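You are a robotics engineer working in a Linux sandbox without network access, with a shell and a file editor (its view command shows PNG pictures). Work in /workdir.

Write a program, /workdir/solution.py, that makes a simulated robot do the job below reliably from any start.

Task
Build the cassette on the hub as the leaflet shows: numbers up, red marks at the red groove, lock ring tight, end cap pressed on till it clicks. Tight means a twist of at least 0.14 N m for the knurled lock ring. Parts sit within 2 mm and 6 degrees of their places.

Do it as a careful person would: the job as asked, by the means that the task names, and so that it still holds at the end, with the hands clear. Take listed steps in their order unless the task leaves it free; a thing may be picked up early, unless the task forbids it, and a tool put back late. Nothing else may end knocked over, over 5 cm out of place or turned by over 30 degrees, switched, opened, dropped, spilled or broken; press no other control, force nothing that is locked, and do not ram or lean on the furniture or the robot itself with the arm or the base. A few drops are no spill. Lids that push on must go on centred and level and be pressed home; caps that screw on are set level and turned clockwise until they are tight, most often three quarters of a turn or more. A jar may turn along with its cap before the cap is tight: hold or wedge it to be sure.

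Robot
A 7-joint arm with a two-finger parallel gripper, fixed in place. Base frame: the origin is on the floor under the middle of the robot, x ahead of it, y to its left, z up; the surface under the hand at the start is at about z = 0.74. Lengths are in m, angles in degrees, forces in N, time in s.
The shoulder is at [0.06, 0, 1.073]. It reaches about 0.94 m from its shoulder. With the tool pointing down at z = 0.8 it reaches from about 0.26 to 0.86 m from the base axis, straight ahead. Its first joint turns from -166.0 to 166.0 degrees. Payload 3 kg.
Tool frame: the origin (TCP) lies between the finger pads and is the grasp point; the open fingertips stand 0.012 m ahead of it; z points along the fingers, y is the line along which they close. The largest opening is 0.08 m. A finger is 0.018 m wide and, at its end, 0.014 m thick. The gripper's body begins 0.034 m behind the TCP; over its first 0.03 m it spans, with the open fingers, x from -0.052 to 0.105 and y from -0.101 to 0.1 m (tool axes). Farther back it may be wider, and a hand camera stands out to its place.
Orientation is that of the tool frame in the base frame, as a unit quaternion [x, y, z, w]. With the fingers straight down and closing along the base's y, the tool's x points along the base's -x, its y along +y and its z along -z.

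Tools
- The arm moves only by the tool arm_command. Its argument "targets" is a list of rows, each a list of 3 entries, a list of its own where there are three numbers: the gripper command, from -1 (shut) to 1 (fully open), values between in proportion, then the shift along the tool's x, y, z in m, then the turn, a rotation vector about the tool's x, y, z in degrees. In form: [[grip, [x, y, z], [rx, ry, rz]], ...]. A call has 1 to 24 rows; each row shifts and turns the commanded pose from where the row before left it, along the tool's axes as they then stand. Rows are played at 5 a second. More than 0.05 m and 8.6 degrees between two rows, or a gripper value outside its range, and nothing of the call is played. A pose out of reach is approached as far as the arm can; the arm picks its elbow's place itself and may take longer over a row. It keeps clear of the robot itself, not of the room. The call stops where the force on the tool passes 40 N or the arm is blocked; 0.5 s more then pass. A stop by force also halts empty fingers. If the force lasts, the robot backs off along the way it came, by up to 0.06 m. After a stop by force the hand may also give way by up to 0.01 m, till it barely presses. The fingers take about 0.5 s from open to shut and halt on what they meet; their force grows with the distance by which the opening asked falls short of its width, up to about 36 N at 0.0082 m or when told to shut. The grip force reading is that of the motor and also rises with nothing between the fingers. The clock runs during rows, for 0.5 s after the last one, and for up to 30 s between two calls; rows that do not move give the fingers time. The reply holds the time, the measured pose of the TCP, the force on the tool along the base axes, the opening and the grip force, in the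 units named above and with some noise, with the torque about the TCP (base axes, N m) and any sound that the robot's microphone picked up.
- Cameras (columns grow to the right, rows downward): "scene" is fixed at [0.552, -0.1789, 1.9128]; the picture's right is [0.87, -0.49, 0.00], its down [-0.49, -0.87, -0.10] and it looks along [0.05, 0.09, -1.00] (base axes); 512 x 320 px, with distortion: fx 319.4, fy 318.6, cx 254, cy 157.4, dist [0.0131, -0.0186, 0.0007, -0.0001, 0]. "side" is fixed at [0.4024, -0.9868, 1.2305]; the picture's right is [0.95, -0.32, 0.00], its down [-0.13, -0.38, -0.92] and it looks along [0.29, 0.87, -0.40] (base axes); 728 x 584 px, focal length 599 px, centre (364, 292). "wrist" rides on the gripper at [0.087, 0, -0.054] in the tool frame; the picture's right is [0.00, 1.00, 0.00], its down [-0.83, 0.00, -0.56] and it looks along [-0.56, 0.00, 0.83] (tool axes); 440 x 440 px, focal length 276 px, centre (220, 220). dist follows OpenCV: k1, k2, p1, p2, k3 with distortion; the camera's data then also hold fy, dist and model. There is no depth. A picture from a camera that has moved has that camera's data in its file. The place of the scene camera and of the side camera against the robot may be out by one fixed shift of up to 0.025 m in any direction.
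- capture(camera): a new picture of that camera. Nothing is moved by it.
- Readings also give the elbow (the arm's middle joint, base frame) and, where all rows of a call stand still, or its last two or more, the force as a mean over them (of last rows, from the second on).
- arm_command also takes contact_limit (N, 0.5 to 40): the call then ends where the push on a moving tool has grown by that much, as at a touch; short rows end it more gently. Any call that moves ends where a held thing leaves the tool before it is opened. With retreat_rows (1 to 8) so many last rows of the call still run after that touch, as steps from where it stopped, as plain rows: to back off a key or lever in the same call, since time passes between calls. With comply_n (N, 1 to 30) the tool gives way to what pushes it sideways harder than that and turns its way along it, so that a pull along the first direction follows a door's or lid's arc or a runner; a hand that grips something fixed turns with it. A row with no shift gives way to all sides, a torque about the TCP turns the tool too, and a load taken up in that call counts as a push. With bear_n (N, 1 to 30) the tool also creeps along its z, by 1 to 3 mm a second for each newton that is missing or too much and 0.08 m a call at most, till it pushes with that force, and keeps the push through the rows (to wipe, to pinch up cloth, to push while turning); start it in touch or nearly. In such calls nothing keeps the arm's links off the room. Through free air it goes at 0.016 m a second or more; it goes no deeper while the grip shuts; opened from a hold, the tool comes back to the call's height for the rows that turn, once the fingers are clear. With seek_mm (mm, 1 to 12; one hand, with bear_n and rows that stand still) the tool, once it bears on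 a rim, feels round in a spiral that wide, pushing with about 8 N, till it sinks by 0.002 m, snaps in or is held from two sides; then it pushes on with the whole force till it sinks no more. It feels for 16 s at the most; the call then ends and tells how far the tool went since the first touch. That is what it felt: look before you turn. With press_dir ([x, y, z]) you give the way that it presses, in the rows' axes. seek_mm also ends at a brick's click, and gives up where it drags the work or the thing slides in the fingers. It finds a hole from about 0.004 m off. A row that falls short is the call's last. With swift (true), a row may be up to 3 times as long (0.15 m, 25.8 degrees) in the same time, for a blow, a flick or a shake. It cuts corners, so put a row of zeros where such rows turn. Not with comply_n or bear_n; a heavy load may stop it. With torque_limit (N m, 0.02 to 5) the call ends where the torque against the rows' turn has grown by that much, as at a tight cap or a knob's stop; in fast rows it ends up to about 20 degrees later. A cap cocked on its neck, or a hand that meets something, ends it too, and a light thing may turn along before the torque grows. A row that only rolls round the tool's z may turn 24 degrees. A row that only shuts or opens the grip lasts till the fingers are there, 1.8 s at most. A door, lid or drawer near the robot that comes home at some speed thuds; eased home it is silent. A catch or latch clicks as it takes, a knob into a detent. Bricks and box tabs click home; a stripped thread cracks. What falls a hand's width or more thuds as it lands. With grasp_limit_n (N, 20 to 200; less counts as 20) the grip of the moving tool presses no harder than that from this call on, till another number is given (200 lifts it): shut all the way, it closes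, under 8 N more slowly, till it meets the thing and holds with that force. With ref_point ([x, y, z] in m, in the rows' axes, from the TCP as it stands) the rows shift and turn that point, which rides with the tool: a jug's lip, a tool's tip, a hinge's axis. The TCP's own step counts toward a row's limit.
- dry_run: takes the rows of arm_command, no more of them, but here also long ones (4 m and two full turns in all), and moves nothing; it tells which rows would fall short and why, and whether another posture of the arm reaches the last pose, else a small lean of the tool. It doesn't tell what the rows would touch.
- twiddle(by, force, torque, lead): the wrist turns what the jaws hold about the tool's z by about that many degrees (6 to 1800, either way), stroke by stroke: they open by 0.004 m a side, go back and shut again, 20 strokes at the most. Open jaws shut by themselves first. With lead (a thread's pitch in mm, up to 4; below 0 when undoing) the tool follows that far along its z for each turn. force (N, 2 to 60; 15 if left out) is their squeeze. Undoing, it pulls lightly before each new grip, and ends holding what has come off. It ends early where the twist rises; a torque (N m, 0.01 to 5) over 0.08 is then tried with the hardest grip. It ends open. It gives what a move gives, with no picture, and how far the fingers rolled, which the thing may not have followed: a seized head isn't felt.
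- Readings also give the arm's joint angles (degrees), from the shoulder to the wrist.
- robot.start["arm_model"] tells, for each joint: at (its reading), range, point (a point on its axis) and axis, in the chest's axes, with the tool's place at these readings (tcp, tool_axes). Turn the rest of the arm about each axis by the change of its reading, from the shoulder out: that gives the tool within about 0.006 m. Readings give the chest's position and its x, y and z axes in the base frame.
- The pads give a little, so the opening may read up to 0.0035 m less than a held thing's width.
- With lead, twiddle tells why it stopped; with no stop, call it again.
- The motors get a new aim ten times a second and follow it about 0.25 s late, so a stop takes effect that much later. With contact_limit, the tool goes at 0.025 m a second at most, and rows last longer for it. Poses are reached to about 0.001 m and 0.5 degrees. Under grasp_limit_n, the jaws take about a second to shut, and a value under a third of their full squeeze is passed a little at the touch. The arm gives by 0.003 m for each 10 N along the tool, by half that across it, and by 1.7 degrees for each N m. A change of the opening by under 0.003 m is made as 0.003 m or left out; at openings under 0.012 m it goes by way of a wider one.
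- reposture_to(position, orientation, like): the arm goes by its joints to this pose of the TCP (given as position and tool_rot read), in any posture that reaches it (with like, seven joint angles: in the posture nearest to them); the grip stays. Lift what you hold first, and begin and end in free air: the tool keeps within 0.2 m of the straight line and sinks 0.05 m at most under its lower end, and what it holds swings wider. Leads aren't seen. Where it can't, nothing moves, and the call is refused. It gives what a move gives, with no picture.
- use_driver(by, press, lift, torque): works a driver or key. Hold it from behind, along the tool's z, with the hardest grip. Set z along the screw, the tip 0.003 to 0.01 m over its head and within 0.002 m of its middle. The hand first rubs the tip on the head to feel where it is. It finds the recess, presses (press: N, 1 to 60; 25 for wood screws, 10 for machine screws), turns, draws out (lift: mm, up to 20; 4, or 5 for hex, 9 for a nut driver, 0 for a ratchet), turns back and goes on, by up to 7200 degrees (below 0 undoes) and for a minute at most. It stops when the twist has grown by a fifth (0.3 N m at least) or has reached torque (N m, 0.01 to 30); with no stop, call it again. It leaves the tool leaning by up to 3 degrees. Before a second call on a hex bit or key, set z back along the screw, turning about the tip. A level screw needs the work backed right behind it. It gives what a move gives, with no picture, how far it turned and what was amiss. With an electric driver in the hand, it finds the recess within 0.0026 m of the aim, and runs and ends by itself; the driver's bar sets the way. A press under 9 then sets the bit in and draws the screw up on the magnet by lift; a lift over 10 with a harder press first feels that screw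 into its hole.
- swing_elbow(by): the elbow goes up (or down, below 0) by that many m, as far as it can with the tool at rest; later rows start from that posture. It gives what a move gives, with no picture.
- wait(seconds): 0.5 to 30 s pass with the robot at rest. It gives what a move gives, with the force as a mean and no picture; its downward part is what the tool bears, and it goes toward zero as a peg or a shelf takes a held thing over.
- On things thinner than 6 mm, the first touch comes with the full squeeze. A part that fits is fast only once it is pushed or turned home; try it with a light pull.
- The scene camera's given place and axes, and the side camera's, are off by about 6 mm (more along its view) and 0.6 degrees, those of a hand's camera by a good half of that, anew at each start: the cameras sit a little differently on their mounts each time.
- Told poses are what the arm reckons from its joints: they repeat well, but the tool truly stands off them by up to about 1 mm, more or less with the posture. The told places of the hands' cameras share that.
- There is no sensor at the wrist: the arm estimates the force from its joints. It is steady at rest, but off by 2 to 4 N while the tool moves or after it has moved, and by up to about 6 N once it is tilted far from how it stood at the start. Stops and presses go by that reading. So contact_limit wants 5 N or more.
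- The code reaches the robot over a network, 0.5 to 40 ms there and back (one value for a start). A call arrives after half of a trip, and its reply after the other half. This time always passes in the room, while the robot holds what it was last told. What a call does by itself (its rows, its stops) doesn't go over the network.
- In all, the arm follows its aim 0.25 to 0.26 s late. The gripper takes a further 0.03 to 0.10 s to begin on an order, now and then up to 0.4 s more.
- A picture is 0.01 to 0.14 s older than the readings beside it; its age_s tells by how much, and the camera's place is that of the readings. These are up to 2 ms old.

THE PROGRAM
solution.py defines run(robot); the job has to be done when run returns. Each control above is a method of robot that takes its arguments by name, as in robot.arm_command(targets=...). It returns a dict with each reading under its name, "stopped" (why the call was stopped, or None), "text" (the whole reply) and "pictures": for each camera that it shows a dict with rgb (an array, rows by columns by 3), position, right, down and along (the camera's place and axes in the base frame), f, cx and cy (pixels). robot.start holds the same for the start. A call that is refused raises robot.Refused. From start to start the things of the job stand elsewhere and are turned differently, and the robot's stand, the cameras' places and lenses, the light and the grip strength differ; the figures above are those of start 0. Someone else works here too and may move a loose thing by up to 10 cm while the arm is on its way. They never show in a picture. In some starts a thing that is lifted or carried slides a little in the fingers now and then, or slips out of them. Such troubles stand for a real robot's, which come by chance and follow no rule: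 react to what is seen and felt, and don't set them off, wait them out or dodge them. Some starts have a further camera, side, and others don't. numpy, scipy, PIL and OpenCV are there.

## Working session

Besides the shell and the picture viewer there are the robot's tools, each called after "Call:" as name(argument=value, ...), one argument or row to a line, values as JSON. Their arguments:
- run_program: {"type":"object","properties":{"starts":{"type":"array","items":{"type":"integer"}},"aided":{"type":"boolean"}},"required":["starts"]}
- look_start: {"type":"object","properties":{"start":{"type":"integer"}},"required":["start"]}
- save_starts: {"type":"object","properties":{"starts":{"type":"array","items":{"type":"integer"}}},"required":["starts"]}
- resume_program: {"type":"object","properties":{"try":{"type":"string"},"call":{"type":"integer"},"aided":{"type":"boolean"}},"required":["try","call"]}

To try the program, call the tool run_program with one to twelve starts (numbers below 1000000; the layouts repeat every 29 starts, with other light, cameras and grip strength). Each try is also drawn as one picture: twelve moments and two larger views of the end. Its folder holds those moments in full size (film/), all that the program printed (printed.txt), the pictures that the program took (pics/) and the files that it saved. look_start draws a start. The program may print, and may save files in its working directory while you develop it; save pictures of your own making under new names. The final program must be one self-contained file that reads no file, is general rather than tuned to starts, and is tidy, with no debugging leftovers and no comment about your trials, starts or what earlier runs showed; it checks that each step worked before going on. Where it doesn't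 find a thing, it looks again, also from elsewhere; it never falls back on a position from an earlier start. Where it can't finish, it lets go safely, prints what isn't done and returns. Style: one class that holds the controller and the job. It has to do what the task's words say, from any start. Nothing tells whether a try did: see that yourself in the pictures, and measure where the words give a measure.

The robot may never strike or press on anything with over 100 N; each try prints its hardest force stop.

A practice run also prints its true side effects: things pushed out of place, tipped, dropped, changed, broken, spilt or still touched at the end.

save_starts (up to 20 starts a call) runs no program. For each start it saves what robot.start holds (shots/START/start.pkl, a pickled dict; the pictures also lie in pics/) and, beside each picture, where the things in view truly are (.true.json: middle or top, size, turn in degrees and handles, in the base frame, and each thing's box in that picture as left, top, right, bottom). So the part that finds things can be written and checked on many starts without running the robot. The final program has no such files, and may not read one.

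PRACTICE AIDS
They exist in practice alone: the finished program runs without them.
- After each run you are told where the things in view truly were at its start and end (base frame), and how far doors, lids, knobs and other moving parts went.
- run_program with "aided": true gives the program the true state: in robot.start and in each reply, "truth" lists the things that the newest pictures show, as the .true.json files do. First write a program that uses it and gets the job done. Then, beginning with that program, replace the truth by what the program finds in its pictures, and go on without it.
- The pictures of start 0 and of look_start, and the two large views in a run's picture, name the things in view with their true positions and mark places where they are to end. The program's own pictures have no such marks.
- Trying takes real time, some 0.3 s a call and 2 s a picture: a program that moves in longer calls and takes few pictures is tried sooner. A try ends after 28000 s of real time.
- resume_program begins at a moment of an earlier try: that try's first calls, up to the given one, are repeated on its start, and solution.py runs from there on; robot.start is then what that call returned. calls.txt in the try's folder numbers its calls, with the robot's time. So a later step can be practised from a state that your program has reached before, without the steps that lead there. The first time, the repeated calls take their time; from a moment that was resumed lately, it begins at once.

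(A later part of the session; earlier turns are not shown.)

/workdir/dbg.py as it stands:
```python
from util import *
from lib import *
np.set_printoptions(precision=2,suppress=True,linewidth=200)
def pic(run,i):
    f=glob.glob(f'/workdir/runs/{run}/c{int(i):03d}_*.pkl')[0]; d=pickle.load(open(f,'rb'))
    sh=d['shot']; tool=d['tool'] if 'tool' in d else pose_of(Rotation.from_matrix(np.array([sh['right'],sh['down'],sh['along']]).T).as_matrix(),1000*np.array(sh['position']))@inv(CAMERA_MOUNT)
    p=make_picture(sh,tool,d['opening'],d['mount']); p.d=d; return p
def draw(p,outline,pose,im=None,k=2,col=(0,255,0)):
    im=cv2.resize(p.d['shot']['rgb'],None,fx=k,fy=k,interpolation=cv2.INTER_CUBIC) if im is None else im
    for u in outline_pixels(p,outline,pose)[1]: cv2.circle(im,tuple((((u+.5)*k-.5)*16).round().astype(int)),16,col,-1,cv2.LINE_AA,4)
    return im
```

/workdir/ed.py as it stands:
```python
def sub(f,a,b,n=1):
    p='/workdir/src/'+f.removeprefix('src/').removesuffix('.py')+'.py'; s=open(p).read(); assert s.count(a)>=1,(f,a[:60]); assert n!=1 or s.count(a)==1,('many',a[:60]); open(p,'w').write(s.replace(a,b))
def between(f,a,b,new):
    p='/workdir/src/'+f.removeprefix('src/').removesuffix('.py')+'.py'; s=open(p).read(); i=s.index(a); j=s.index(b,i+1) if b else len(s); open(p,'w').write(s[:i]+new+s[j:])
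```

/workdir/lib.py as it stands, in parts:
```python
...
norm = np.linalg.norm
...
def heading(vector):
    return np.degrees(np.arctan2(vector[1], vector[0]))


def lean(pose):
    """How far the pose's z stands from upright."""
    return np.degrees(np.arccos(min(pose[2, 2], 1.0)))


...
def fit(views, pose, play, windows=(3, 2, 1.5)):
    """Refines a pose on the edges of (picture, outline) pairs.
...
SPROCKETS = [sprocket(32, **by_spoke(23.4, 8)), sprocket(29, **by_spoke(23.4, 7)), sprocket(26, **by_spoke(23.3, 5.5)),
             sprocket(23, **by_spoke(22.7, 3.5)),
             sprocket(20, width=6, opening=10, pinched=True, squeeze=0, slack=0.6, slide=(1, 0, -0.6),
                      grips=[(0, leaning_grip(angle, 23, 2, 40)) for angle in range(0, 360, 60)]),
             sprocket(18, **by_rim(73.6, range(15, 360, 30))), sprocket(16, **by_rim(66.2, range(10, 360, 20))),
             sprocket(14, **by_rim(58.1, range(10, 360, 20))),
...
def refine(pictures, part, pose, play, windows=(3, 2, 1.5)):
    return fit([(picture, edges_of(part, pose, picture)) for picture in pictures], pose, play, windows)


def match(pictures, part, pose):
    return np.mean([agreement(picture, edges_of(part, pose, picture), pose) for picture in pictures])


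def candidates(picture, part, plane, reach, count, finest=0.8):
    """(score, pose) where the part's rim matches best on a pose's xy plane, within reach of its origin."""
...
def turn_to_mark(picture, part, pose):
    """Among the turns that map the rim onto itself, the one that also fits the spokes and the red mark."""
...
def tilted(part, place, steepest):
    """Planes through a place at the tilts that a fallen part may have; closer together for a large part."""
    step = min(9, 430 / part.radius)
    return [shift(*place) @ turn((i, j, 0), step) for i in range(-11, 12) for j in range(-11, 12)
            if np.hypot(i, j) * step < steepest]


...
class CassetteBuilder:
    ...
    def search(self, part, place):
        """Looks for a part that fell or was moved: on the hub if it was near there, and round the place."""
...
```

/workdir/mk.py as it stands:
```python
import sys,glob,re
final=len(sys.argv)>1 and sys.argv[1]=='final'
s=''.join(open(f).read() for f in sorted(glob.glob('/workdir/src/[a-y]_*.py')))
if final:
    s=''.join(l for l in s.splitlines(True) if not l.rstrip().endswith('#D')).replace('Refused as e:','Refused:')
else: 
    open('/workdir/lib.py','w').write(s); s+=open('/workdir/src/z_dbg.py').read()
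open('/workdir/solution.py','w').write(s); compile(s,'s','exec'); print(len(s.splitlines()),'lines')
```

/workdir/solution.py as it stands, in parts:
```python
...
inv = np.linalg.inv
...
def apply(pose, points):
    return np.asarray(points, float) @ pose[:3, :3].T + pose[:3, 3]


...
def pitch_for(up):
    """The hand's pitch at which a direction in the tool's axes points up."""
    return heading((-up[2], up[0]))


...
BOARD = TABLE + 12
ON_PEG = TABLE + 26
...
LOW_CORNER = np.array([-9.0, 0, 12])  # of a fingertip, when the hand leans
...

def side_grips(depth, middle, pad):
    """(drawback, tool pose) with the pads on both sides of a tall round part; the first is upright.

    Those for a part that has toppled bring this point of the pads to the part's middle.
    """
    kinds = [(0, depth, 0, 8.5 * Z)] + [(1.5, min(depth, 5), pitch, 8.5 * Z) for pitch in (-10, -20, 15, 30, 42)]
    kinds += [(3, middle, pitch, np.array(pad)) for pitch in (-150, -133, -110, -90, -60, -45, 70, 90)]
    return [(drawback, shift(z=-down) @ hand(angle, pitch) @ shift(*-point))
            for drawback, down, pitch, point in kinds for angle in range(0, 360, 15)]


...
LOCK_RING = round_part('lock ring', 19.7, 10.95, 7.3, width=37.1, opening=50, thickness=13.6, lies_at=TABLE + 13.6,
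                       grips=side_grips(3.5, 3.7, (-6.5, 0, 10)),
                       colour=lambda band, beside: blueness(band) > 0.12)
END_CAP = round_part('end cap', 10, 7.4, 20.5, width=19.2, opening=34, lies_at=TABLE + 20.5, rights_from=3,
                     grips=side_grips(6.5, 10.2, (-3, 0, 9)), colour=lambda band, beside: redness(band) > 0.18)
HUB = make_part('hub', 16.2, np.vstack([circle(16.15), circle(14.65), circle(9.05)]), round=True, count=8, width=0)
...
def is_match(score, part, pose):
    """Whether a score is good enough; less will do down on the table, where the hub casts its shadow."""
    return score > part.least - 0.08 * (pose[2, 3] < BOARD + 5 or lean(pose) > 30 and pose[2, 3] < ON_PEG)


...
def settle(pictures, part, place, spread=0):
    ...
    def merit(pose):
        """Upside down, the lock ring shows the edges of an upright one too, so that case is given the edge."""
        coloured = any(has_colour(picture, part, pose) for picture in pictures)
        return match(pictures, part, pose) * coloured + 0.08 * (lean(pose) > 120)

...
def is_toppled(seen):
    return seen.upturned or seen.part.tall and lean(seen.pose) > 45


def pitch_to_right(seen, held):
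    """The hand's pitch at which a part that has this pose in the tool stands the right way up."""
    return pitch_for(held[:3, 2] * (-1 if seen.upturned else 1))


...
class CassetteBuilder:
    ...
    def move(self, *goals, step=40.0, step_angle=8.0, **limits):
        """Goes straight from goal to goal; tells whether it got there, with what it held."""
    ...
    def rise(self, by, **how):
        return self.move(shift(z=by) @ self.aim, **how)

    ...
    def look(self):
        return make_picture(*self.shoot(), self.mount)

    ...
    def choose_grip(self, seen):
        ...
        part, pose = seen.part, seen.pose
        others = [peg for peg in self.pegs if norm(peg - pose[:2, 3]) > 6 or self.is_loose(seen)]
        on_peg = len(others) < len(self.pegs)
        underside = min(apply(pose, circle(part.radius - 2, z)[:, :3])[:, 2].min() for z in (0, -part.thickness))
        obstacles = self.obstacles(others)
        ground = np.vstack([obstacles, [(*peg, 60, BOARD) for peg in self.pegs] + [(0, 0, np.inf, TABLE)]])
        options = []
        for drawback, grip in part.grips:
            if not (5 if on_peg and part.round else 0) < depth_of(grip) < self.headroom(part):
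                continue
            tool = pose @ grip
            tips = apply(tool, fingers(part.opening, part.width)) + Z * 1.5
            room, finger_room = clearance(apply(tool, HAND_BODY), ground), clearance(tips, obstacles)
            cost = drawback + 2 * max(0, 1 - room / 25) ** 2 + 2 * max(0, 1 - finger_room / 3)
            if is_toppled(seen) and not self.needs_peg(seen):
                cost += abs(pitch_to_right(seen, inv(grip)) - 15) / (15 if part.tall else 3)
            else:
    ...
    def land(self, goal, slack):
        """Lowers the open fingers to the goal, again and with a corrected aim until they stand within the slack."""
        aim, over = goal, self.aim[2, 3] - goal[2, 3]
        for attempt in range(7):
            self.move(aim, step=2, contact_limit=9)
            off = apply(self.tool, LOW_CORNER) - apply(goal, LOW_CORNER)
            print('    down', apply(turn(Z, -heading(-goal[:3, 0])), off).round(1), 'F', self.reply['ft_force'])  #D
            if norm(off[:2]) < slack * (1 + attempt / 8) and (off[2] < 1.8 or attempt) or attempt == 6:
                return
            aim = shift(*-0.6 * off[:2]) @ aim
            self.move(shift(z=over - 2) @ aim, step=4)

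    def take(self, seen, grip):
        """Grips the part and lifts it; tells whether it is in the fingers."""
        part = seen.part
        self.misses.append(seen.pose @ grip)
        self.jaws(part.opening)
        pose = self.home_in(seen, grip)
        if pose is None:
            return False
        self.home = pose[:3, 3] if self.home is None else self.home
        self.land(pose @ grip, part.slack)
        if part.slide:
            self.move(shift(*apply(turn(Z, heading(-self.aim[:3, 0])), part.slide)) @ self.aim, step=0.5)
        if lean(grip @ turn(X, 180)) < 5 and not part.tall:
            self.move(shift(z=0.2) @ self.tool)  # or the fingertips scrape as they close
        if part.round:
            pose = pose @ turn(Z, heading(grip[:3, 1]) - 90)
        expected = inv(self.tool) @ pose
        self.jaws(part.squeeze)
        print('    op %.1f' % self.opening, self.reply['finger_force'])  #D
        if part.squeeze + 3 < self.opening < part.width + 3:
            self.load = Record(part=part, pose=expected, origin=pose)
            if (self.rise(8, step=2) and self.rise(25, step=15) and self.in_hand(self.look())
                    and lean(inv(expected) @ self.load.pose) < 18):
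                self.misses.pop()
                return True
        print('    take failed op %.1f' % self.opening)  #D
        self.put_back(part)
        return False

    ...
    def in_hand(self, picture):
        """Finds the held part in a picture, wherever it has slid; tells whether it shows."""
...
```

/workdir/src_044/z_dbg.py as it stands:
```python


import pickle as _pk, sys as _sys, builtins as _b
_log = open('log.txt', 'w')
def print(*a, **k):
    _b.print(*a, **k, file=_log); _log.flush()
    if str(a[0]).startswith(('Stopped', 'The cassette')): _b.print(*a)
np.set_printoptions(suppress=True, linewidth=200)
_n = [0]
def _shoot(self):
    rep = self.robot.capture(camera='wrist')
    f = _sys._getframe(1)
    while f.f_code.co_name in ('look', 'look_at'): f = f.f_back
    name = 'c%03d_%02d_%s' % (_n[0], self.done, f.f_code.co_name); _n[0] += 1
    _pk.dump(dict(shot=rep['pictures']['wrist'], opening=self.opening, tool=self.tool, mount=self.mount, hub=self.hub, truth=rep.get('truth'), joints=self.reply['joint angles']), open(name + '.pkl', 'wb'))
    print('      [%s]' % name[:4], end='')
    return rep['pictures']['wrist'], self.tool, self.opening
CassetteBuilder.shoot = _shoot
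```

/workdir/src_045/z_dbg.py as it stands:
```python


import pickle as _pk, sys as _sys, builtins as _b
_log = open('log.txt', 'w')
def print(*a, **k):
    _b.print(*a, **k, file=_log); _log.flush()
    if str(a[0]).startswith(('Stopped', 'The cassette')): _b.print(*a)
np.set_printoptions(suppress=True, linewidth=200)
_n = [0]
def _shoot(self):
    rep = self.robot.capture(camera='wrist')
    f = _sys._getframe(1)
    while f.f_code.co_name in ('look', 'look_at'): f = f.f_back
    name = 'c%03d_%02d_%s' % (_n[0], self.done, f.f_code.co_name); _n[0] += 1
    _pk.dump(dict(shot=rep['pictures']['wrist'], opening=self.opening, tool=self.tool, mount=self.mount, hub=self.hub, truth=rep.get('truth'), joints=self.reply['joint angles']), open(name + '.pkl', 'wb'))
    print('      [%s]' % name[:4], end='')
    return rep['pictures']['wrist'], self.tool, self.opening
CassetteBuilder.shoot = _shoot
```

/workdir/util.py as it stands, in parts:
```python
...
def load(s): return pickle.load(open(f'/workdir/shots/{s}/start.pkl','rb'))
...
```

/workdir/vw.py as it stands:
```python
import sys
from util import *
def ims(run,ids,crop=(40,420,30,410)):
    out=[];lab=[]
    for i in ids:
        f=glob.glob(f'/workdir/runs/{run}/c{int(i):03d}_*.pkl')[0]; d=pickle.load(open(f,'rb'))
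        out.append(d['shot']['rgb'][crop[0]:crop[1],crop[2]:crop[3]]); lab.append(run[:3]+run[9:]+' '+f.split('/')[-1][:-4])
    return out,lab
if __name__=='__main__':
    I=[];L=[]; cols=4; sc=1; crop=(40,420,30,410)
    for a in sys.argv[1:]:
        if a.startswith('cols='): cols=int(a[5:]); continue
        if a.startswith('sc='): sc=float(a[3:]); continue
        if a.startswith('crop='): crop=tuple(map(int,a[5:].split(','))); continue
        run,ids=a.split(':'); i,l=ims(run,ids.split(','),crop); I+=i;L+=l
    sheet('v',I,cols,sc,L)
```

```bash
cd /workdir && cat > fl2.py <<'E'
import re,glob,sys,collections,numpy as np
res=collections.defaultdict(list)
for f in sorted(glob.glob('runs/046*/log.txt')):
    L=[re.sub(r'\s+',' ',re.sub(r'\[c\d+\]','',l)).strip() for l in open(f)]
    idx=[i for i,l in enumerate(L) if re.match(r'grip 1[2468]T',l)]+[len(L)]
    for i,j in zip(idx,idx[1:]):
        m=re.match(r'grip (\S+) sprocket cost (\S+) depth (\S+) .*pitch (\S+)',L[i]); B=L[i+1:j]; t=' | '.join(B)
        hov=re.search(r'hover \[ ?(\S+) (\S+) (\S+?) ?\]',t)
        if not hov: continue
        where='peg' if float(hov[3])>762 else 'flat'
        if 'take failed' in t.split('INSPECT')[0]: out='tf'
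        elif 'LOST' in t.split('INSPECT')[0]: out='lost'
        elif 'FLIP' in t.split('INSPECT')[0]:
            a=np.array(re.search(r'FLIP \[(.*?)\]',t)[1].split(),float); s=re.search(r'INSPECT.*?-> \[(.*?)\]',t)
            out='%d:%s'%(a[2],int(np.linalg.norm((np.array(s[1].split(),float)-a)[:2])) if s else '?')
        else: out='ok'
        res[where,m[4],m[3],m[1]].append(out)
for k in sorted(res): print(k,' '.join(res[k]))
E
python3 fl2.py
```

```text
('flat', '2', '2.5', '14T') tf ok tf ok ok ok tf tf ok ok ok ok ok ok ok tf 813:23 ok 826:27 ok 820:36 ok 832:13 ok ok
('flat', '2', '2.5', '16T') ok lost ok 826:22 ok tf tf ok ok 814:75 ok ok ok ok ok ok
('flat', '2', '2.5', '18T') ok ok ok ok ok lost ok 814:18 ok ok lost ok ok ok tf ok ok ok
('flat', '2', '3.7', '12T') ok 826:17 ok ok tf ok ok ok ok ok tf ok ok ok ok ok ok ok
('flat', '30', '3.7', '12T') tf lost
('flat', '30', '7.2', '16T') tf
('peg', '30', '13.0', '14T') ok ok ok ok ok lost
('peg', '30', '13.0', '16T') ok
('peg', '30', '7.2', '16T') tf 820:18
('peg', '43', '11.0', '16T') ok
('peg', '43', '13.0', '12T') ok
('peg', '43', '13.0', '16T') 800:40
('peg', '43', '7.2', '14T') 800:52 799:47 801:35
('peg', '43', '7.2', '16T') ok
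('peg', '57', '2.5', '14T') lost tf 776:18 tf tf 775:12 tf lost 775:18 775:17 tf 775:15 tf lost lost 776:17 776:14
('peg', '57', '2.5', '16T') tf 779:10 tf
('peg', '57', '3.7', '12T') 774:12 776:16 lost 773:16 776:13 lost
('peg', '57', '6.2', '12T') 776:18 776:19 tf 775:18 775:17 776:18 lost 775:18 773:17 776:15 775:18 775:15 775:16
('peg', '57', '6.2', '14T') 775:22 776:21 775:21 775:22 775:18 775:17 775:21 775:19
('peg', '57', '6.2', '16T') 779:16 778:16 778:19 779:17 780:17 lost 778:18 778:20 tf 779:16 779:12 779:18 780:17
('peg', '57', '6.2', '18T') 782:29 783:28 783:26 783:27 784:21 783:28 783:27 783:29 783:24 782:20 783:28 783:22 783:25 783:26 783:26 782:25
```

View /workdir/runs/046_start111/film/09_1270s.png

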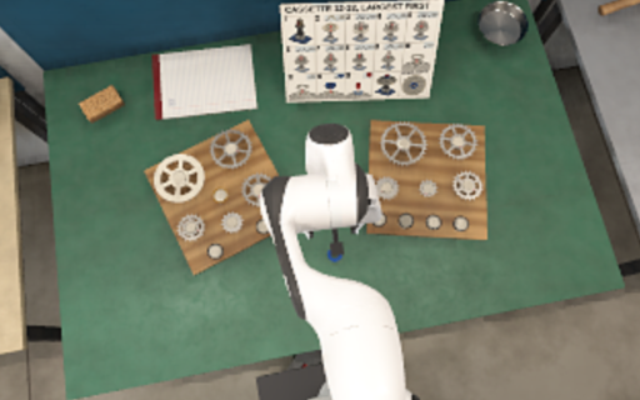

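```bash
cd /workdir && python3 ev.py 046_start102 | grep -E " 12T" | cut -c1-600; grep -A3 "stopped:" runs/046_start10[24]/log.txt | cut -c1-200; n=$(grep -n "^\* 12T" runs/046_start102/log.txt | cut -d: -f1); sed -n "$n,+32p" runs/046_start102/log.txt | sed 's/  */ /g' | cut -c1-170
```

```text
046_start102 12T: LOST[603 -461 801] | take failed op 35.0 | INJ[603 -461 801] | c185 I [586.5 -351.1 773 ] l19 0.34 | c187 I [583 -337.3 778.1] l47 0.32 | c190 I [612.9 -461.9 765.2] l36 0.29 | c192 I [586.1 -350.9 774.4] l21 0.32
runs/046_start102/log.txt:      [c151]      [c152]stopped: not recovered 
runs/046_start102/log.txt-* 18T sprocket _flip_test 1079.8
runs/046_start102/log.txt-  grip 18T sprocket cost 50.21 depth 6.2 room 11 17.8 yaw 117 pitch 57
runs/046_start102/log.txt-      [c153]    spot [ 479. -171.  740.] room 130.0
--
runs/046_start102/log.txt:stopped: the 12T sprocket was not found 
runs/046_start102/log.txt-* 14T sprocket _flip_test 2524.3
runs/046_start102/log.txt-  grip 14T sprocket cost 53.28 depth 2.5 room 6 10.1 yaw 177 pitch 57
runs/046_start102/log.txt-      [c242]    spot [ 509. -171.  740.] room 124.0
--
runs/046_start102/log.txt:stopped: not recovered 
runs/046_start102/log.txt-* 32T sprocket _flip_test 3178.6
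runs/046_start102/log.txt-  grip 32T sprocket cost 52.80 depth 2.5 room 22 35.1 yaw -154 pitch 43
runs/046_start102/log.txt-      [c302]    spot [ 399. -121.  740.] room 110.0
--
runs/046_start104/log.txt:stopped: not recovered 
runs/046_start104/log.txt-* 26T sprocket _flip_test 1625.9
runs/046_start104/log.txt-  grip 26T sprocket cost 53.34 depth 2.5 room 11 32.6 yaw 76 pitch 43
runs/046_start104/log.txt-      [c185]    spot [ 348. -207.  740.] room 140.0
* 12T sprocket _flip_test 1324.8
 grip 12T sprocket cost 50.84 depth 6.2 room 5 19.9 yaw -129 pitch 57
 [c180] spot [ 489. -181. 740.] room 118.0
 [c181] [c182] hover [ 602.6 -461. 767.7] d [ 2.5 0.2 -0.3] [ 0.5 -0.7 1.3] lean 0.0 sc 0.94 0.95
 down [-0.3 -0.2 -0.1] F [2.8, -1.3, 0.0]
 op 50.5 33.3
 STOP stopped in row 2: the held thing left the tool; the commanded pose is now t [ 598.8 -465.7 808.6] [1.8, -0.4, -1.0]
 LOST 12T sprocket [ 603. -461. 801.]
 take failed op 35.0
 INJECT flipped [ 603. -461. 801.]
 [c183] hunches [(596, -355, 766, 0.29), (585, -347, 770, 0.28), (603, -562, 768, 0.25)]
 [c184] [c185] INSPECT [ 596. -355. 766.] -> [ 586.5 -351.1 773. ] lean 19 sc 0.34 True
 [c186] [c187] INSPECT [ 585. -347. 770.] -> [ 583. -337.3 778.1] lean 47 sc 0.32 True
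 [c188] hunches [(612, -465, 758, 0.4), (588, -352, 768, 0.31), (588, -340, 769, 0.29), (597, -354, 769, 0.29), (597, -339, 770, 0.26)]
 [c189] [c190] INSPECT [ 612. -465. 758.] -> [ 612.9 -461.9 765.2] lean 36 sc 0.29 True
 [c191] [c192] INSPECT [ 588. -352. 768.] -> [ 586.1 -350.9 774.4] lean 21 sc 0.32 True
 [c193] hunches [(596, -340, 769, 0.32), (589, -349, 757, 0.32), (602, -563, 768, 0.28), (596, -357, 769, 0.26)]
 [c194] [c195] INSPECT [ 596. -340. 769.] -> [ 583.2 -336.6 778.7] lean 47 sc 0.31 True
 [c196] [c197] INSPECT [ 589. -349. 757.] -> [ 588.3 -352. 762. ] lean 13 sc 0.29 True
 [c198] hunches [(586, -345, 768, 0.3), (594, -339, 767, 0.29), (602, -563, 769, 0.26)]
 [c199] [c200] INSPECT [ 586. -345. 768.] -> [ 590.3 -339.9 767.5] lean 5 sc 0.31 True
 [c201] [c202] INSPECT [ 594. -339. 767.] -> [ 583.8 -349.9 774.9] lean 34 sc 0.29 True
 [c203] hunches [(612, -463, 760, 0.46), (602, -342, 760, 0.34), (589, -340, 768, 0.31), (589, -352, 767, 0.29), (602, -568, 768, 0.28)]
 [c204] [c205] INSPECT [ 612. -463. 760.] -> [ 612.3 -460.6 767.2] lean 35 sc 0.44 True
 [c206] [c207] INSPECT [ 602. -342. 760.] -> [ 597. -337.8 769.2] lean 10 sc 0.30 True
 [c208] [c209] [c210] stock [('spo', 854, 221, 0.95), ('32T', 730, -386, 0.83), ('26T', 750, -542, 0.81), ('23T', 762, 15, 0.81), ('20T', 621, -569, 0.81), ('29T', 900, 6
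 hunches [(604, -340, 769, 0.34), (589, -347, 757, 0.32), (604, -354, 771, 0.32), (591, -338, 768, 0.31), (634, -586, 756, 0.26)]
 [c211] [c212] INSPECT [ 604. -340. 769.] -> [ 594.9 -336.2 773.7] lean 21 sc 0.31 True
 [c213] [c214] INSPECT [ 589. -347. 757.] -> [ 588.4 -352.2 761.2] lean 13 sc 0.29 True
 hunches [(688, 101, 769, 0.42), (694, 108, 770, 0.41), (600, -343, 758, 0.31), (591, -348, 768, 0.28), (707, 203, 770, 0.27)]
 [c215] [c216] INSPECT [688. 101. 769.] -> [681.5 103.5 773.2] lean 36 sc 0.40 True
 [c217] [c218] INSPECT [694. 108. 770.] -> [681.9 104.4 773.2] lean 33 sc 0.43 True
 hunches [(685, 109, 769, 0.35), (703, 237, 788, 0.33), (689, 219, 796, 0.32), (700, 204, 766, 0.27), (718, 227, 743, 0.25)]
```

```bash
cd /workdir && python3 vw.py 046_start102:183,189,190,204,205,203 cols=3 sc=1
```

```text
(no output)
```

View /workdir/tmp/v.png

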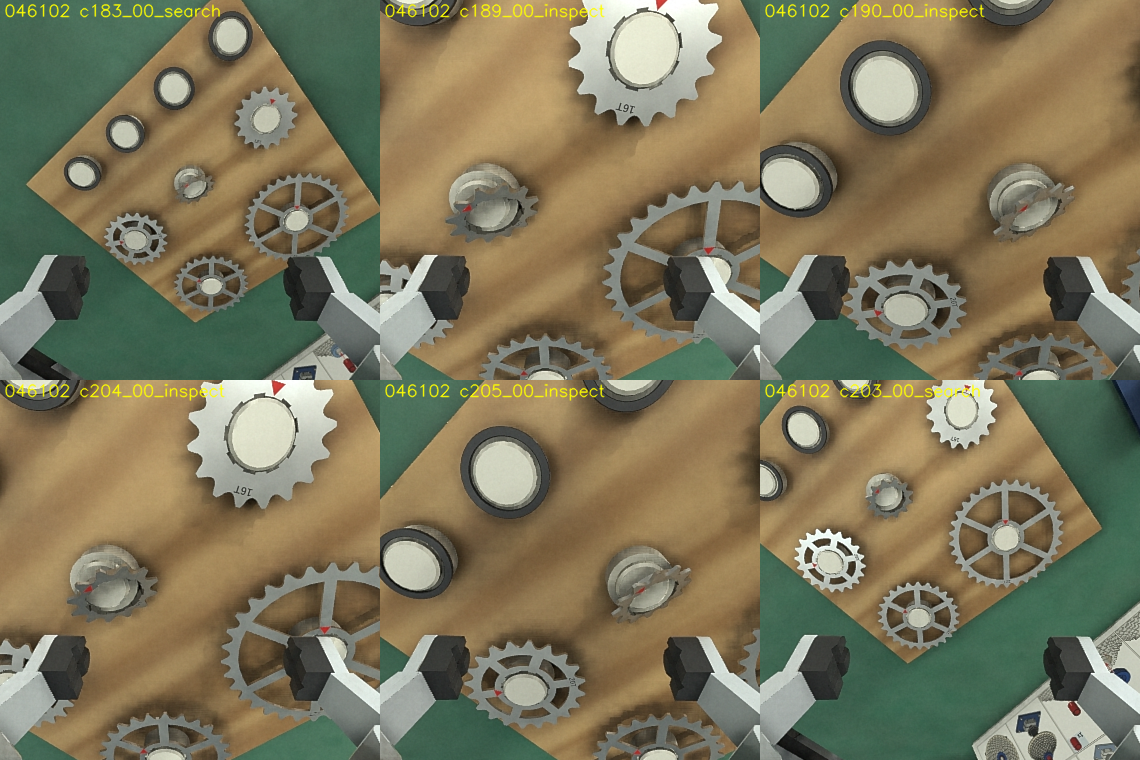

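```bash
cd /workdir && cat > t8.py <<'E'
from dbg import *
import lib,time
part=SPROCKETS[8]
for run,ids,place in (('046_start102',(189,190),(612,-465,758)),('046_start102',(204,205),(612,-463,760))):
    ps=[pic(run,i) for i in ids]; place=np.array(place,float)
    play, windows = (3, 3, 4, 8, 8, 3), (5, 4, 3, 2, 1.5)
    out=[]
    for picture in ps:
        ray = (place - picture.camera[:3, 3]) / (place - picture.camera[:3, 3])[2]
        found = [each for z in (-8,0,8,16) for plane in tilted(part, place + ray * z, 70) for each in candidates(picture, part, plane, 14, 1, part.radius / 42)]
        for k,(s, pose) in enumerate(sorted(found, key=lambda each: -each[0])[:14]):
            p0=pose
            pose = fit([(picture, part.rim)], pose, play, (4, 3, 2))
            pose = refine([picture], part, turn_to_mark(picture, part, pose), play)
            pose=refine(ps, part, pose, play, windows)
            out.append((round(float(match(ps,part,pose)),2),k,round(float(s),2),round(lean(p0)),round(heading(p0[:3,2])),'->',round(lean(pose)),round(heading(pose[:3,2])),pose[:3,3].round().tolist(),[round(float(match([p],part,pose)),2) for p in ps]))
    print(ids)
    for o in sorted(out,reverse=True)[:8]: print('  ',o)
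E
python3 t8.py
```

```text
(189, 190)
   (0.4, 0, 0.36, 36, 0, '->', 34, 3, [613.0, -461.0, 767.0], [0.48, 0.33])
   (0.34, 12, 0.21, 37, 14, '->', 32, 6, [612.0, -461.0, 767.0], [0.38, 0.3])
   (0.34, 1, 0.34, 36, 0, '->', 34, 7, [612.0, -461.0, 767.0], [0.4, 0.27])
   (0.33, 6, 0.22, 28, 18, '->', 32, 7, [612.0, -461.0, 767.0], [0.36, 0.3])
   (0.31, 11, 0.21, 27, 0, '->', 32, 7, [612.0, -460.0, 767.0], [0.31, 0.32])
   (0.24, 8, 0.22, 28, 18, '->', 33, 11, [614.0, -463.0, 762.0], [0.32, 0.17])
   (0.24, 5, 0.16, 36, 0, '->', 39, -2, [612.0, -461.0, 766.0], [0.23, 0.25])
   (0.23, 2, 0.25, 27, 0, '->', 31, 10, [614.0, -463.0, 762.0], [0.33, 0.13])
(204, 205)
   (0.44, 8, 0.22, 27, 0, '->', 35, 3, [612.0, -461.0, 767.0], [0.48, 0.4])
   (0.44, 2, 0.29, 36, 0, '->', 35, 3, [612.0, -461.0, 767.0], [0.48, 0.4])
   (0.44, 1, 0.35, 36, 0, '->', 35, 3, [612.0, -461.0, 767.0], [0.48, 0.4])
   (0.44, 1, 0.2, 36, 0, '->', 35, 3, [612.0, -461.0, 767.0], [0.48, 0.4])
   (0.44, 0, 0.4, 36, 0, '->', 35, 3, [612.0, -461.0, 767.0], [0.48, 0.4])
   (0.37, 8, 0.16, 27, 0, '->', 32, 5, [612.0, -460.0, 767.0], [0.4, 0.33])
   (0.26, 13, 0.2, 28, 18, '->', 33, 12, [613.0, -462.0, 762.0], [0.31, 0.2])
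   (0.26, 6, 0.16, 45, 0, '->', 40, 1, [611.0, -461.0, 765.0], [0.23, 0.29])
```

```bash
cd /workdir && cat > e6.py <<'E'
from ed import *
sub('g_job',"(5 if on_peg and part.round else 0)","(5 if on_peg and not part.pinched else 0)")
sub('g_job',"""            if (self.rise(8, step=2) and self.rise(25, step=15) and self.in_hand(self.look())
                    and lean(inv(expected) @ self.load.pose) < 18):""","""            if (self.rise(8, step=2) and self.rise(25, step=15) and self.in_hand(self.look())
                    and (is_toppled(seen) and part.tall or lean(inv(expected) @ self.load.pose) < 18)):""")
sub('g_job',"""        aim, over = goal, self.aim[2, 3] - goal[2, 3]
        for attempt in range(7):
            self.move(aim, step=2, contact_limit=9)""","""        aim, over = goal, self.aim[2, 3] - goal[2, 3]
        for attempt in range(7):
            self.move(aim, step=2 if apply(goal, LOW_CORNER)[2] > BOARD else 1, contact_limit=9)""")
sub('d_parts','''def side_grips(depth, middle, pad):''','''def side_grips(depth, middle, pad, toppled):''')
sub('d_parts','''Those for a part that has toppled bring this point of the pads to the part's middle.''','''Those at the pitches for a toppled part bring this point of the pads to the part's middle.''')
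sub('d_parts',"for pitch in (-150, -133, -110, -90, -60, -45, 70, 90)]","for pitch in toppled]")
sub('d_parts',"side_grips(3.5, 3.7, (-6.5, 0, 10)),","side_grips(3.5, 3.7, (-6.5, 0, 10), (-150, -133, -110, -90, -60, -45, 70, 90)),")
sub('d_parts',"grips=side_grips(6.5, 10.2, (-3, 0, 9)), colour=","grips=side_grips(6.5, 10.2, (-3, 0, 9), (-125, -110, -90, 55, 70, 90)),\n                     colour=")
sub('e_find','''    return pitch_for(held[:3, 2] * (-1 if seen.upturned else 1))
''','''    pitch = pitch_for(held[:3, 2] * (-1 if seen.upturned else 1))
    return (pitch + 60) % 180 - 60 if seen.part is END_CAP else pitch  # the cap's ends are alike
''')
sub('e_find',"lean(pose) > 30 and pose[2, 3] < ON_PEG)","lean(pose) > 30 and pose[2, 3] < ON_PEG + 4)")
sub('e_find','''        """Upside down, the lock ring shows the edges of an upright one too, so that case is given the edge."""''','''        """A tall part that lies on its side or head shows the edges of other poses too, so it is given a lead."""''')
sub('e_find',"coloured + 0.08 * (lean(pose) > 120)","coloured + 0.08 * (lean(pose) > 120) + 0.05 * (abs(lean(pose) - 90) < 6)")
E
python3 e6.py; grep -n "def pitch_for" -A5 src/*.py; grep -n "def hand" -A5 src/*.py; python3 mk.py final; awk 'length>120{print FILENAME": "FNR": "$0}' solution.py; python3 -m pyflakes solution.py 2>&1 | head
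```

```text
src/a_geo.py:71:def pitch_for(up):
src/a_geo.py-72-    """The hand's pitch at which a direction in the tool's axes points up."""
src/a_geo.py-73-    return heading((-up[2], up[0]))
src/a_geo.py-74-
src/a_geo.py-75-
src/a_geo.py-76-def gap(pose, other):
src/a_geo.py:66:def hand(yaw, pitch):
src/a_geo.py-67-    """Fingers down; the hand leans by pitch towards yaw, and the camera stands on the other side."""
src/a_geo.py-68-    return turn(Z, yaw) @ turn(Y, 180 + pitch)
src/a_geo.py-69-
src/a_geo.py-70-
src/a_geo.py-71-def pitch_for(up):
1582 lines
solution.py: 316: # ---------------------------------------------------------------- colours, from tones that are roots of the pixel values
solution.py: 669:     pose = fit([(picture, outline)], best_pose(picture, outline, tries), (1.5, 1.5, 1 if part.round else 4, 0.5, 0.5, 2))
solution.py: 1339:         """(opening, tool pose, push) with a fingertip over the part's bore, or else on its rim; None if there is none."""
solution.py: 1447:         pictures = [self.look_at(self.hub[:3, 3], 140, self.azimuth(self.hub[:3, 3]) + side) for side in (110, 180, 250)]
solution.py: 1453:         return seen.part.teeth and not seen.upturned and norm(off[:2, 3]) < 2 and off[2, 3] < -0.5 and abs(heading(off[:3, 0])) < 4
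solution.py: 1486:         """Holds the lock ring or end cap upright over the axle; gives the pose that it has there at the rim's height."""
python3.13: No module named pyflakes
```

```bash
cd /workdir && cat src/a_geo.py src/b_pic.py src/c_out.py
```

```text
"""Builds the 12-32 cassette on its hub, guided by the wrist camera.

Lengths are in millimetres and angles in degrees; poses are 4 x 4 matrices.
A part's frame lies in the middle of its top face, with x towards its red mark.
The hub's frame lies in the middle of the splined body's rim, with x towards the red groove.
"""
from itertools import product
from types import SimpleNamespace as Record

import cv2
import numpy as np
from scipy.ndimage import maximum_filter1d
from scipy.spatial.transform import Rotation

X, Y, Z = np.eye(3)
inv = np.linalg.inv
norm = np.linalg.norm


# ---------------------------------------------------------------- poses

def pose_of(rotation, place=(0, 0, 0)):
    pose = np.eye(4)
    pose[:3, :3], pose[:3, 3] = rotation, place
    return pose


def shift(x=0.0, y=0.0, z=0.0):
    return pose_of(np.eye(3), (x, y, z))


def turn(axis, angle=1.0):
    """A turn about an axis; without an angle, the axis is a rotation vector in degrees."""
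    return pose_of(cv2.Rodrigues(np.radians(np.multiply(axis, angle), dtype=float))[0])


def turn_vector(pose):
    return Rotation.from_matrix(pose[:3, :3]).as_rotvec(degrees=True)


def apply(pose, points):
    return np.asarray(points, float) @ pose[:3, :3].T + pose[:3, 3]


def heading(vector):
    return np.degrees(np.arctan2(vector[1], vector[0]))


def lean(pose):
    """How far the pose's z stands from upright."""
    return np.degrees(np.arccos(min(pose[2, 2], 1.0)))


def wrap(angle):
    return (angle + 180) % 360 - 180


def level(place, yaw=0.0):
    return shift(*place) @ turn(Z, yaw)


def at_height(pose, z):
    return shift(z=z - pose[2, 3]) @ pose


def hand(yaw, pitch):
    """Fingers down; the hand leans by pitch towards yaw, and the camera stands on the other side."""
    return turn(Z, yaw) @ turn(Y, 180 + pitch)


def pitch_for(up):
    """The hand's pitch at which a direction in the tool's axes points up."""
    return heading((-up[2], up[0]))


def gap(pose, other):
    """How far two poses are apart: millimetres plus degrees."""
    return norm((pose - other)[:3, 3]) + norm(turn_vector(inv(pose) @ other))


def between(start, goal, step, step_angle):
    """Poses along the straight way from start to goal, the goal included."""
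    way, swing = goal[:3, 3] - start[:3, 3], turn_vector(inv(start) @ goal)
    count = int(max(1, np.ceil(norm(way) / step), np.ceil(norm(swing) / step_angle)))
    return [shift(*way * share) @ start @ turn(swing, share) for share in np.arange(1, count + 1) / count]


# ---------------------------------------------------------------- pictures

CAMERA_MOUNT = shift(86.6, 0, -54.2) @ turn(Y, -34.22) @ turn(Z, 90)

# One finger in the tool's axes, with y counted from its pad: the blocks that hide the view, and its clear edges.
FINGER_BLOCKS = [np.array([[x, y, z] for x in (-10, 10) for y in (-1.5, 15.5) for z in (-7, 12.5)]),
                 np.array([[x, y, z] for x in (-11, 11) for y, z in ((7, -5), (17, -5), (8, -34), (35, -34))])]
FINGER_EDGES = np.array([[8.8, 2.0, 9.6, 9.14, 13.0, 9.71], [8.7, 9.24, 8.51, 8.9, 9.2, -3.95],
                         [8.63, 14.39, 8.44, 8.98, 14.35, -4.01], [7.99, 7.93, -5.64, -6.5, 7.92, -5.61],
                         [-8.27, 6.49, -5.53, -8.04, 0.82, -5.5], [8.96, 16.38, -6.78, 9.91, 22.78, -17.88],
                         [9.17, 8.59, -7.15, 9.98, 16.43, -20.4], [-9.22, 8.7, -7.12, -9.62, 13.9, -16.44]])


def make_picture(shot, tool, opening, mount=CAMERA_MOUNT):
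    """A wrist picture, placed by the tool's reading and the camera's calibrated mount."""
    tones = cv2.GaussianBlur(np.sqrt(shot['rgb'].astype(np.float32)), (0, 0), 0.7)
    picture = Record(tones=tones, opening=opening, tool=tool, camera=tool @ mount, focal=shot['f'],
                     centre=np.array([shot['cx'], shot['cy']]), white=np.percentile(tones, 99.5))
    free = np.zeros(tones.shape[:2], np.uint8)
    free[3:-3, 3:-3] = 1
    for side in (1, -1):
        for block in FINGER_BLOCKS:
            corners = project(picture, apply(tool, (block + Y * opening / 2) * [1, side, 1]))
            cv2.fillConvexPoly(free, cv2.convexHull(corners.round().astype(np.int32)), 0)
    picture.free = free
    return picture


def project(picture, points):
    seen = apply(inv(picture.camera), points)
    return seen[..., :2] / np.maximum(seen[..., 2:], 1) * picture.focal + picture.centre


def on_plane(picture, pixel, z):
    """The point at height z that a pixel shows."""
    ray = picture.camera[:3, :3] @ [*(np.asarray(pixel) - picture.centre) / picture.focal, 1]
    return picture.camera[:3, 3] + ray * (z - picture.camera[2, 3]) / ray[2]


def in_line(picture, pose, z):
    """The point at height z on the line of sight to a pose."""
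    return on_plane(picture, project(picture, pose[:3, 3]), z)


def middle_of(picture, z):
    """The level plane at height z, from the point in the middle of the picture."""
    return level(on_plane(picture, picture.centre, z))


def sample(image, pixels, mode=cv2.INTER_LINEAR):
    grid = pixels.reshape(-1, pixels.shape[-2], 2).astype(np.float32)
    return cv2.remap(image, grid, None, mode).reshape(pixels.shape[:-1] + image.shape[2:])


def in_sight(picture, pixels):
    return sample(picture.free, pixels, cv2.INTER_NEAREST) > 0


def grain_of(tones):
    """For each pixel, twice the direction of its edge as a vector that is long where the edge is clear."""
    dx, dy = (cv2.Sobel(tones, cv2.CV_32F, *order, scale=1 / 8) for order in ((1, 0), (0, 1)))
    xx, xy, yy = (cv2.GaussianBlur((a * b).sum(2), (0, 0), 0.6) for a, b in ((dx, dx), (dx, dy), (dy, dy)))
    return np.dstack([xx - yy, 2 * xy]) / (xx + yy + 0.15)[..., None]


def outline_pixels(picture, outline, poses):
    """Where an outline shows at one or many poses, and its normals there."""
    rotation, place = np.swapaxes(poses[..., :3, :3], -1, -2), poses[..., None, :3, 3]
    points = outline[:, :3] @ rotation + place
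    pixels = project(picture, points)
    along = project(picture, points + 0.1 * outline[:, 3:] @ rotation) - pixels
    along /= norm(along, axis=-1, keepdims=True) + 1e-9
    return points, pixels, along[..., ::-1] * [1, -1]


def agreement(picture, outline, poses):
    """How well the picture's edges run along an outline at each pose: 0 by chance, 1 at best."""
    if not hasattr(picture, 'grain'):
        picture.grain = grain_of(picture.tones)
    _, pixels, normals = outline_pixels(picture, outline, np.asarray(poses))
    grain, seen = sample(picture.grain, pixels), in_sight(picture, pixels)
    nx, ny = normals[..., 0], normals[..., 1]
    match = grain[..., 0] * (nx * nx - ny * ny) + grain[..., 1] * 2 * nx * ny
    return (match * seen).sum(-1) / np.maximum(seen.sum(-1), 0.5 * len(outline))


def agreements(picture, outline, poses):
    return np.concatenate([agreement(picture, outline, poses[i:i + 1000]) for i in range(0, len(poses), 1000)])


def best_pose(picture, outline, poses):
    poses = np.reshape(poses, (-1, 4, 4))
    return poses[agreements(picture, outline, poses).argmax()]


def around(pose, reach, step):
    """The pose shifted over a level grid."""
    steps = np.arange(-reach, reach + step / 2, step)
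    return np.array([shift(x, y) for x in steps for y in steps]) @ pose


def nearest_edges(picture, pixels, normals, window):
    """The distance along each normal to the likeliest edge within the window, and its weight."""
    steps = np.arange(-window - 1, window + 1.01, 0.5)
    profile = sample(picture.tones, pixels[:, None] + normals[:, None] * steps[:, None], cv2.INTER_CUBIC)
    slope = norm(profile[:, 2:] - profile[:, :-2], axis=2)
    before, here, after, steps = slope[:, :-2], slope[:, 1:-1], slope[:, 2:], steps[2:-2]
    merit = here * (here >= after) * (here > before) * np.exp(-0.5 * (steps / window) ** 2)
    pick = np.arange(len(pixels)), merit.argmax(1)
    bend = np.minimum(before[pick] - 2 * here[pick] + after[pick], -1e-6)
    found = (merit[pick] > 0.3) & in_sight(picture, pixels)
    distance = steps[pick[1]] + 0.25 * (before[pick] - after[pick]) / bend
    return distance * found, np.minimum(here[pick], 1) * found


def fit(views, pose, play, windows=(3, 2, 1.5)):
    """Refines a pose on the edges of (picture, outline) pairs.

    play says how far it may be off along, and about, its own axes.
    """
    start, change = pose, np.zeros(6)
    axes = np.kron(np.eye(2), pose[:3, :3])
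    stiffness = axes @ np.diag(0.5 / np.square(play)) @ axes.T
    scale = np.array([1, 1, 1, *np.radians([1, 1, 1])])
    for window in windows:
        slopes, gaps, weights = [], [], []
        for picture, outline in views:
            points, pixels, normals = outline_pixels(picture, outline, pose)
            gap, weight = nearest_edges(picture, pixels, normals, window)
            slope = np.stack([((project(picture, points + 0.1 * axis) - pixels) * normals).sum(1) * 10
                              for axis in (X, Y, Z)], 1)
            slopes.append(np.hstack([slope, np.cross(points - pose[:3, 3], slope)]) * scale)
            gaps.append(gap)
            weights.append(weight)
        slope, gap, weight = np.vstack(slopes), np.concatenate(gaps), np.concatenate(weights) ** 2
        gap = gap + slope @ change
        for softness in (2, 1, 0.6, 0.4, 0.4, 0.4):
            trust = weight / (1 + ((gap - slope @ change) / softness) ** 2)
            change = np.linalg.solve(slope.T * trust @ slope + stiffness, slope.T * trust @ gap)
        pose = pose_of(turn(change[3:])[:3, :3] @ start[:3, :3], start[:3, 3] + change[:3])
    return pose


# ---------------------------------------------------------------- outlines: rows of a point and the edge's direction

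def circle(radius, z=0.0, count=40, angles=None):
    a = np.radians(np.linspace(0, 360, count, endpoint=False) if angles is None else angles)
    return np.stack([radius * np.cos(a), radius * np.sin(a), 0 * a + z, -np.sin(a), np.cos(a), 0 * a], 1)


def segment(start, end, count):
    way = np.subtract(end, start)
    return np.hstack([np.linspace(start, end, count), np.tile(way / norm(way), (count, 1))])


def turned(outline, angles):
    """Copies of an outline, turned about z by each of the angles."""
    return np.vstack([apply(turn(Z, a), np.reshape(outline, (-1, 3))).reshape(-1, 6) for a in angles])


def windows_outline(inner, outer, half_spoke):
    """The six windows between the spokes."""
    count = int((outer - inner) / 4) + 1
    sides = [segment((inner + 1.6, y, 0), (outer - 2, y, 0), count) for y in (half_spoke, -half_spoke)]
    arcs = [circle(inner, angles=(22, 30, 38)), circle(outer, angles=np.linspace(14, 46, 6))]
    return turned(np.vstack(sides + arcs), range(0, 360, 60))


def teeth_outline(teeth, tip):
    tooth = [[tip, 0, 0, 0, 1, 0], [tip - 1, 1.85, 0, -0.91, 0.41, 0], [tip - 1, -1.85, 0, 0.91, 0.41, 0],
             [tip - 4, 3.35, 0, -0.9, 0.44, 0], [tip - 4, -3.35, 0, 0.9, 0.44, 0],
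             *circle(tip - 5.6, angles=[180 / teeth])]
    return turned(np.array(tooth), 90 + 360 * np.arange(teeth) / teeth)


def fingers_outline(opening):
    finger = np.vstack([segment(edge[:3], edge[3:], 6) for edge in FINGER_EDGES])
    finger[:, 1] += opening / 2
    return np.vstack([finger, finger * [1, -1, 1, 1, -1, 1]])


def crossing(outline, eye, z):
    """Where the lines from an outline's points to the eye pass the height z."""
    points = outline[:, :3]
    return (points + (eye - points) * ((z - points[:, 2]) / (eye[2] - points[:, 2]))[:, None])[:, :2]


def past_body(outline, eye, depth):
    """Which points of a part that sits so deep on the hub are not hidden by the splined body."""
    return np.all([norm(crossing(outline, eye, z), axis=1) > 16.6 for z in np.linspace(0.1, depth, 6)], 0)


def flanks(radius, low, high, eye):
    """The two straight edges that an upright cylinder shows to an eye beside it."""
    if norm(eye[:2]) < 2.5 * radius:
        return np.zeros((0, 6))
    spread = np.degrees(np.arccos(radius / norm(eye[:2])))
    return turned(segment((radius, 0, low), (radius, 0, high), int((high - low) / 2) + 2),
                  heading(eye) + np.array([spread, -spread]))


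def tube_outline(outer, inner, height, eye):
    """The edges of a tube under z = 0; of a low one only those that stand against the background."""
    near, far = (0, -height) if eye[2] > -height / 2 else (-height, 0)
    rim, bore = circle(outer, far), circle(inner, far)
    wall_shows, bore_shows = rim[:, :2] @ eye[:2] > outer ** 2, bore[:, :2] @ eye[:2] < inner ** 2
    edges = [rim[wall_shows], bore[bore_shows & (norm(crossing(bore, eye, near), axis=1) < inner)]]
    if height < 5:
        return np.vstack(edges + [circle(outer, near)[~wall_shows], circle(inner, near)[~bore_shows]])
    return np.vstack([edges[0], circle(outer, near), circle(inner, near), flanks(outer, 1 - height, -1, eye)])


def hub_outline(picture, hub, part=None):
    """What shows of the hub's rim, shoulder and axle; through the bore alone where a part is over them."""
    eye = apply(inv(hub), picture.camera[:3, 3])
    low = np.vstack([circle(14.65, 0, 48), circle(16.15, 0, 48), circle(9.05, 2.2, 32)])
    for radius, z in [(9.7, 2.6)] + [(7.7, z) for z in np.linspace(2.8, 14.5, 8)]:
        low = low[(low[:, 2] > z - 0.5) | (norm(crossing(low, eye, z), axis=1) > radius)]
    chamfer = circle(7.3, 13.1, 24)
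    edges = np.vstack([low, circle(6.05, 14.8, 24), chamfer[norm(crossing(chamfer, eye, 14.8), axis=1) > 6.7],
                       flanks(7.3, 5, 12.5, eye)])
    if part is not None:
        middle = apply(inv(hub), part[:3, 3])
        for z in (middle[2], middle[2] - 2):
            edges = edges[(edges[:, 2] > z + 1) | (norm(crossing(edges, eye, z) - middle[:2], axis=1) < 16)]
    return edges


# ---------------------------------------------------------------- colours, from tones that are roots of the pixel values

def redness(tones):
    return (tones[..., 0] - tones[..., 1:].max(-1)) / (tones.mean(-1) + 2)


def blueness(tones):
    return (tones[..., 2] - tones[..., :2].max(-1)) / (tones.mean(-1) + 2)


def yellowness(tones):
    return (tones[..., :2].min(-1) - tones[..., 2]) / (tones.mean(-1) + 2)


def tones_at(picture, pose, points):
    return sample(picture.tones, project(picture, apply(pose, points)))
```

```bash
cd /workdir && for f in runs/0[34]*/log.txt; do awk -v f=$f '/^\* end cap/{c=1} c&&/(LOST|INJECT) end cap/{n++} c&&/FLIP/{m++} c&&/ cap \[/&&!/LOST|INJ/{if(n)print f,n,m,$0}' $f; done | sed 's/  */ /g' | cut -c1-170 | head -20; grep -l "grip end cap.*pitch 15" runs/043*/log.txt
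```

```text
runs/044_start115/log.txt 1 cap [ 0.4 0.7 20.9] 15.2 [-2.1, 1.9, 11.4] True
runs/044_start116/log.txt 2 cap [ 0.9 0.7 22.6] 15.2 [-1.3, 2.5, 14.9] True
runs/044_start117/log.txt 2 cap [-0.4 0.3 37.7] 36.2 [0.2, 1.3, -0.6] False
runs/044_start117/log.txt 2 cap [-0.6 -0.6 21.3] 15.2 [-5.0, 0.4, 16.7] True
runs/044_start118/log.txt 2 cap [-0.2 0.6 35.4] 34.7 [0.9, 1.4, -1.1] False
runs/044_start118/log.txt 2 cap [ 1.1 1.2 22.6] 15.2 [-4.0, 4.2, 12.9] True
runs/044_start123/log.txt 2 cap [ 0.9 -0. 21.9] 13.7 [-1.4, 0.6, 15.7] False
runs/043_start101/log.txt
runs/043_start103/log.txt
runs/043_start105/log.txt
```

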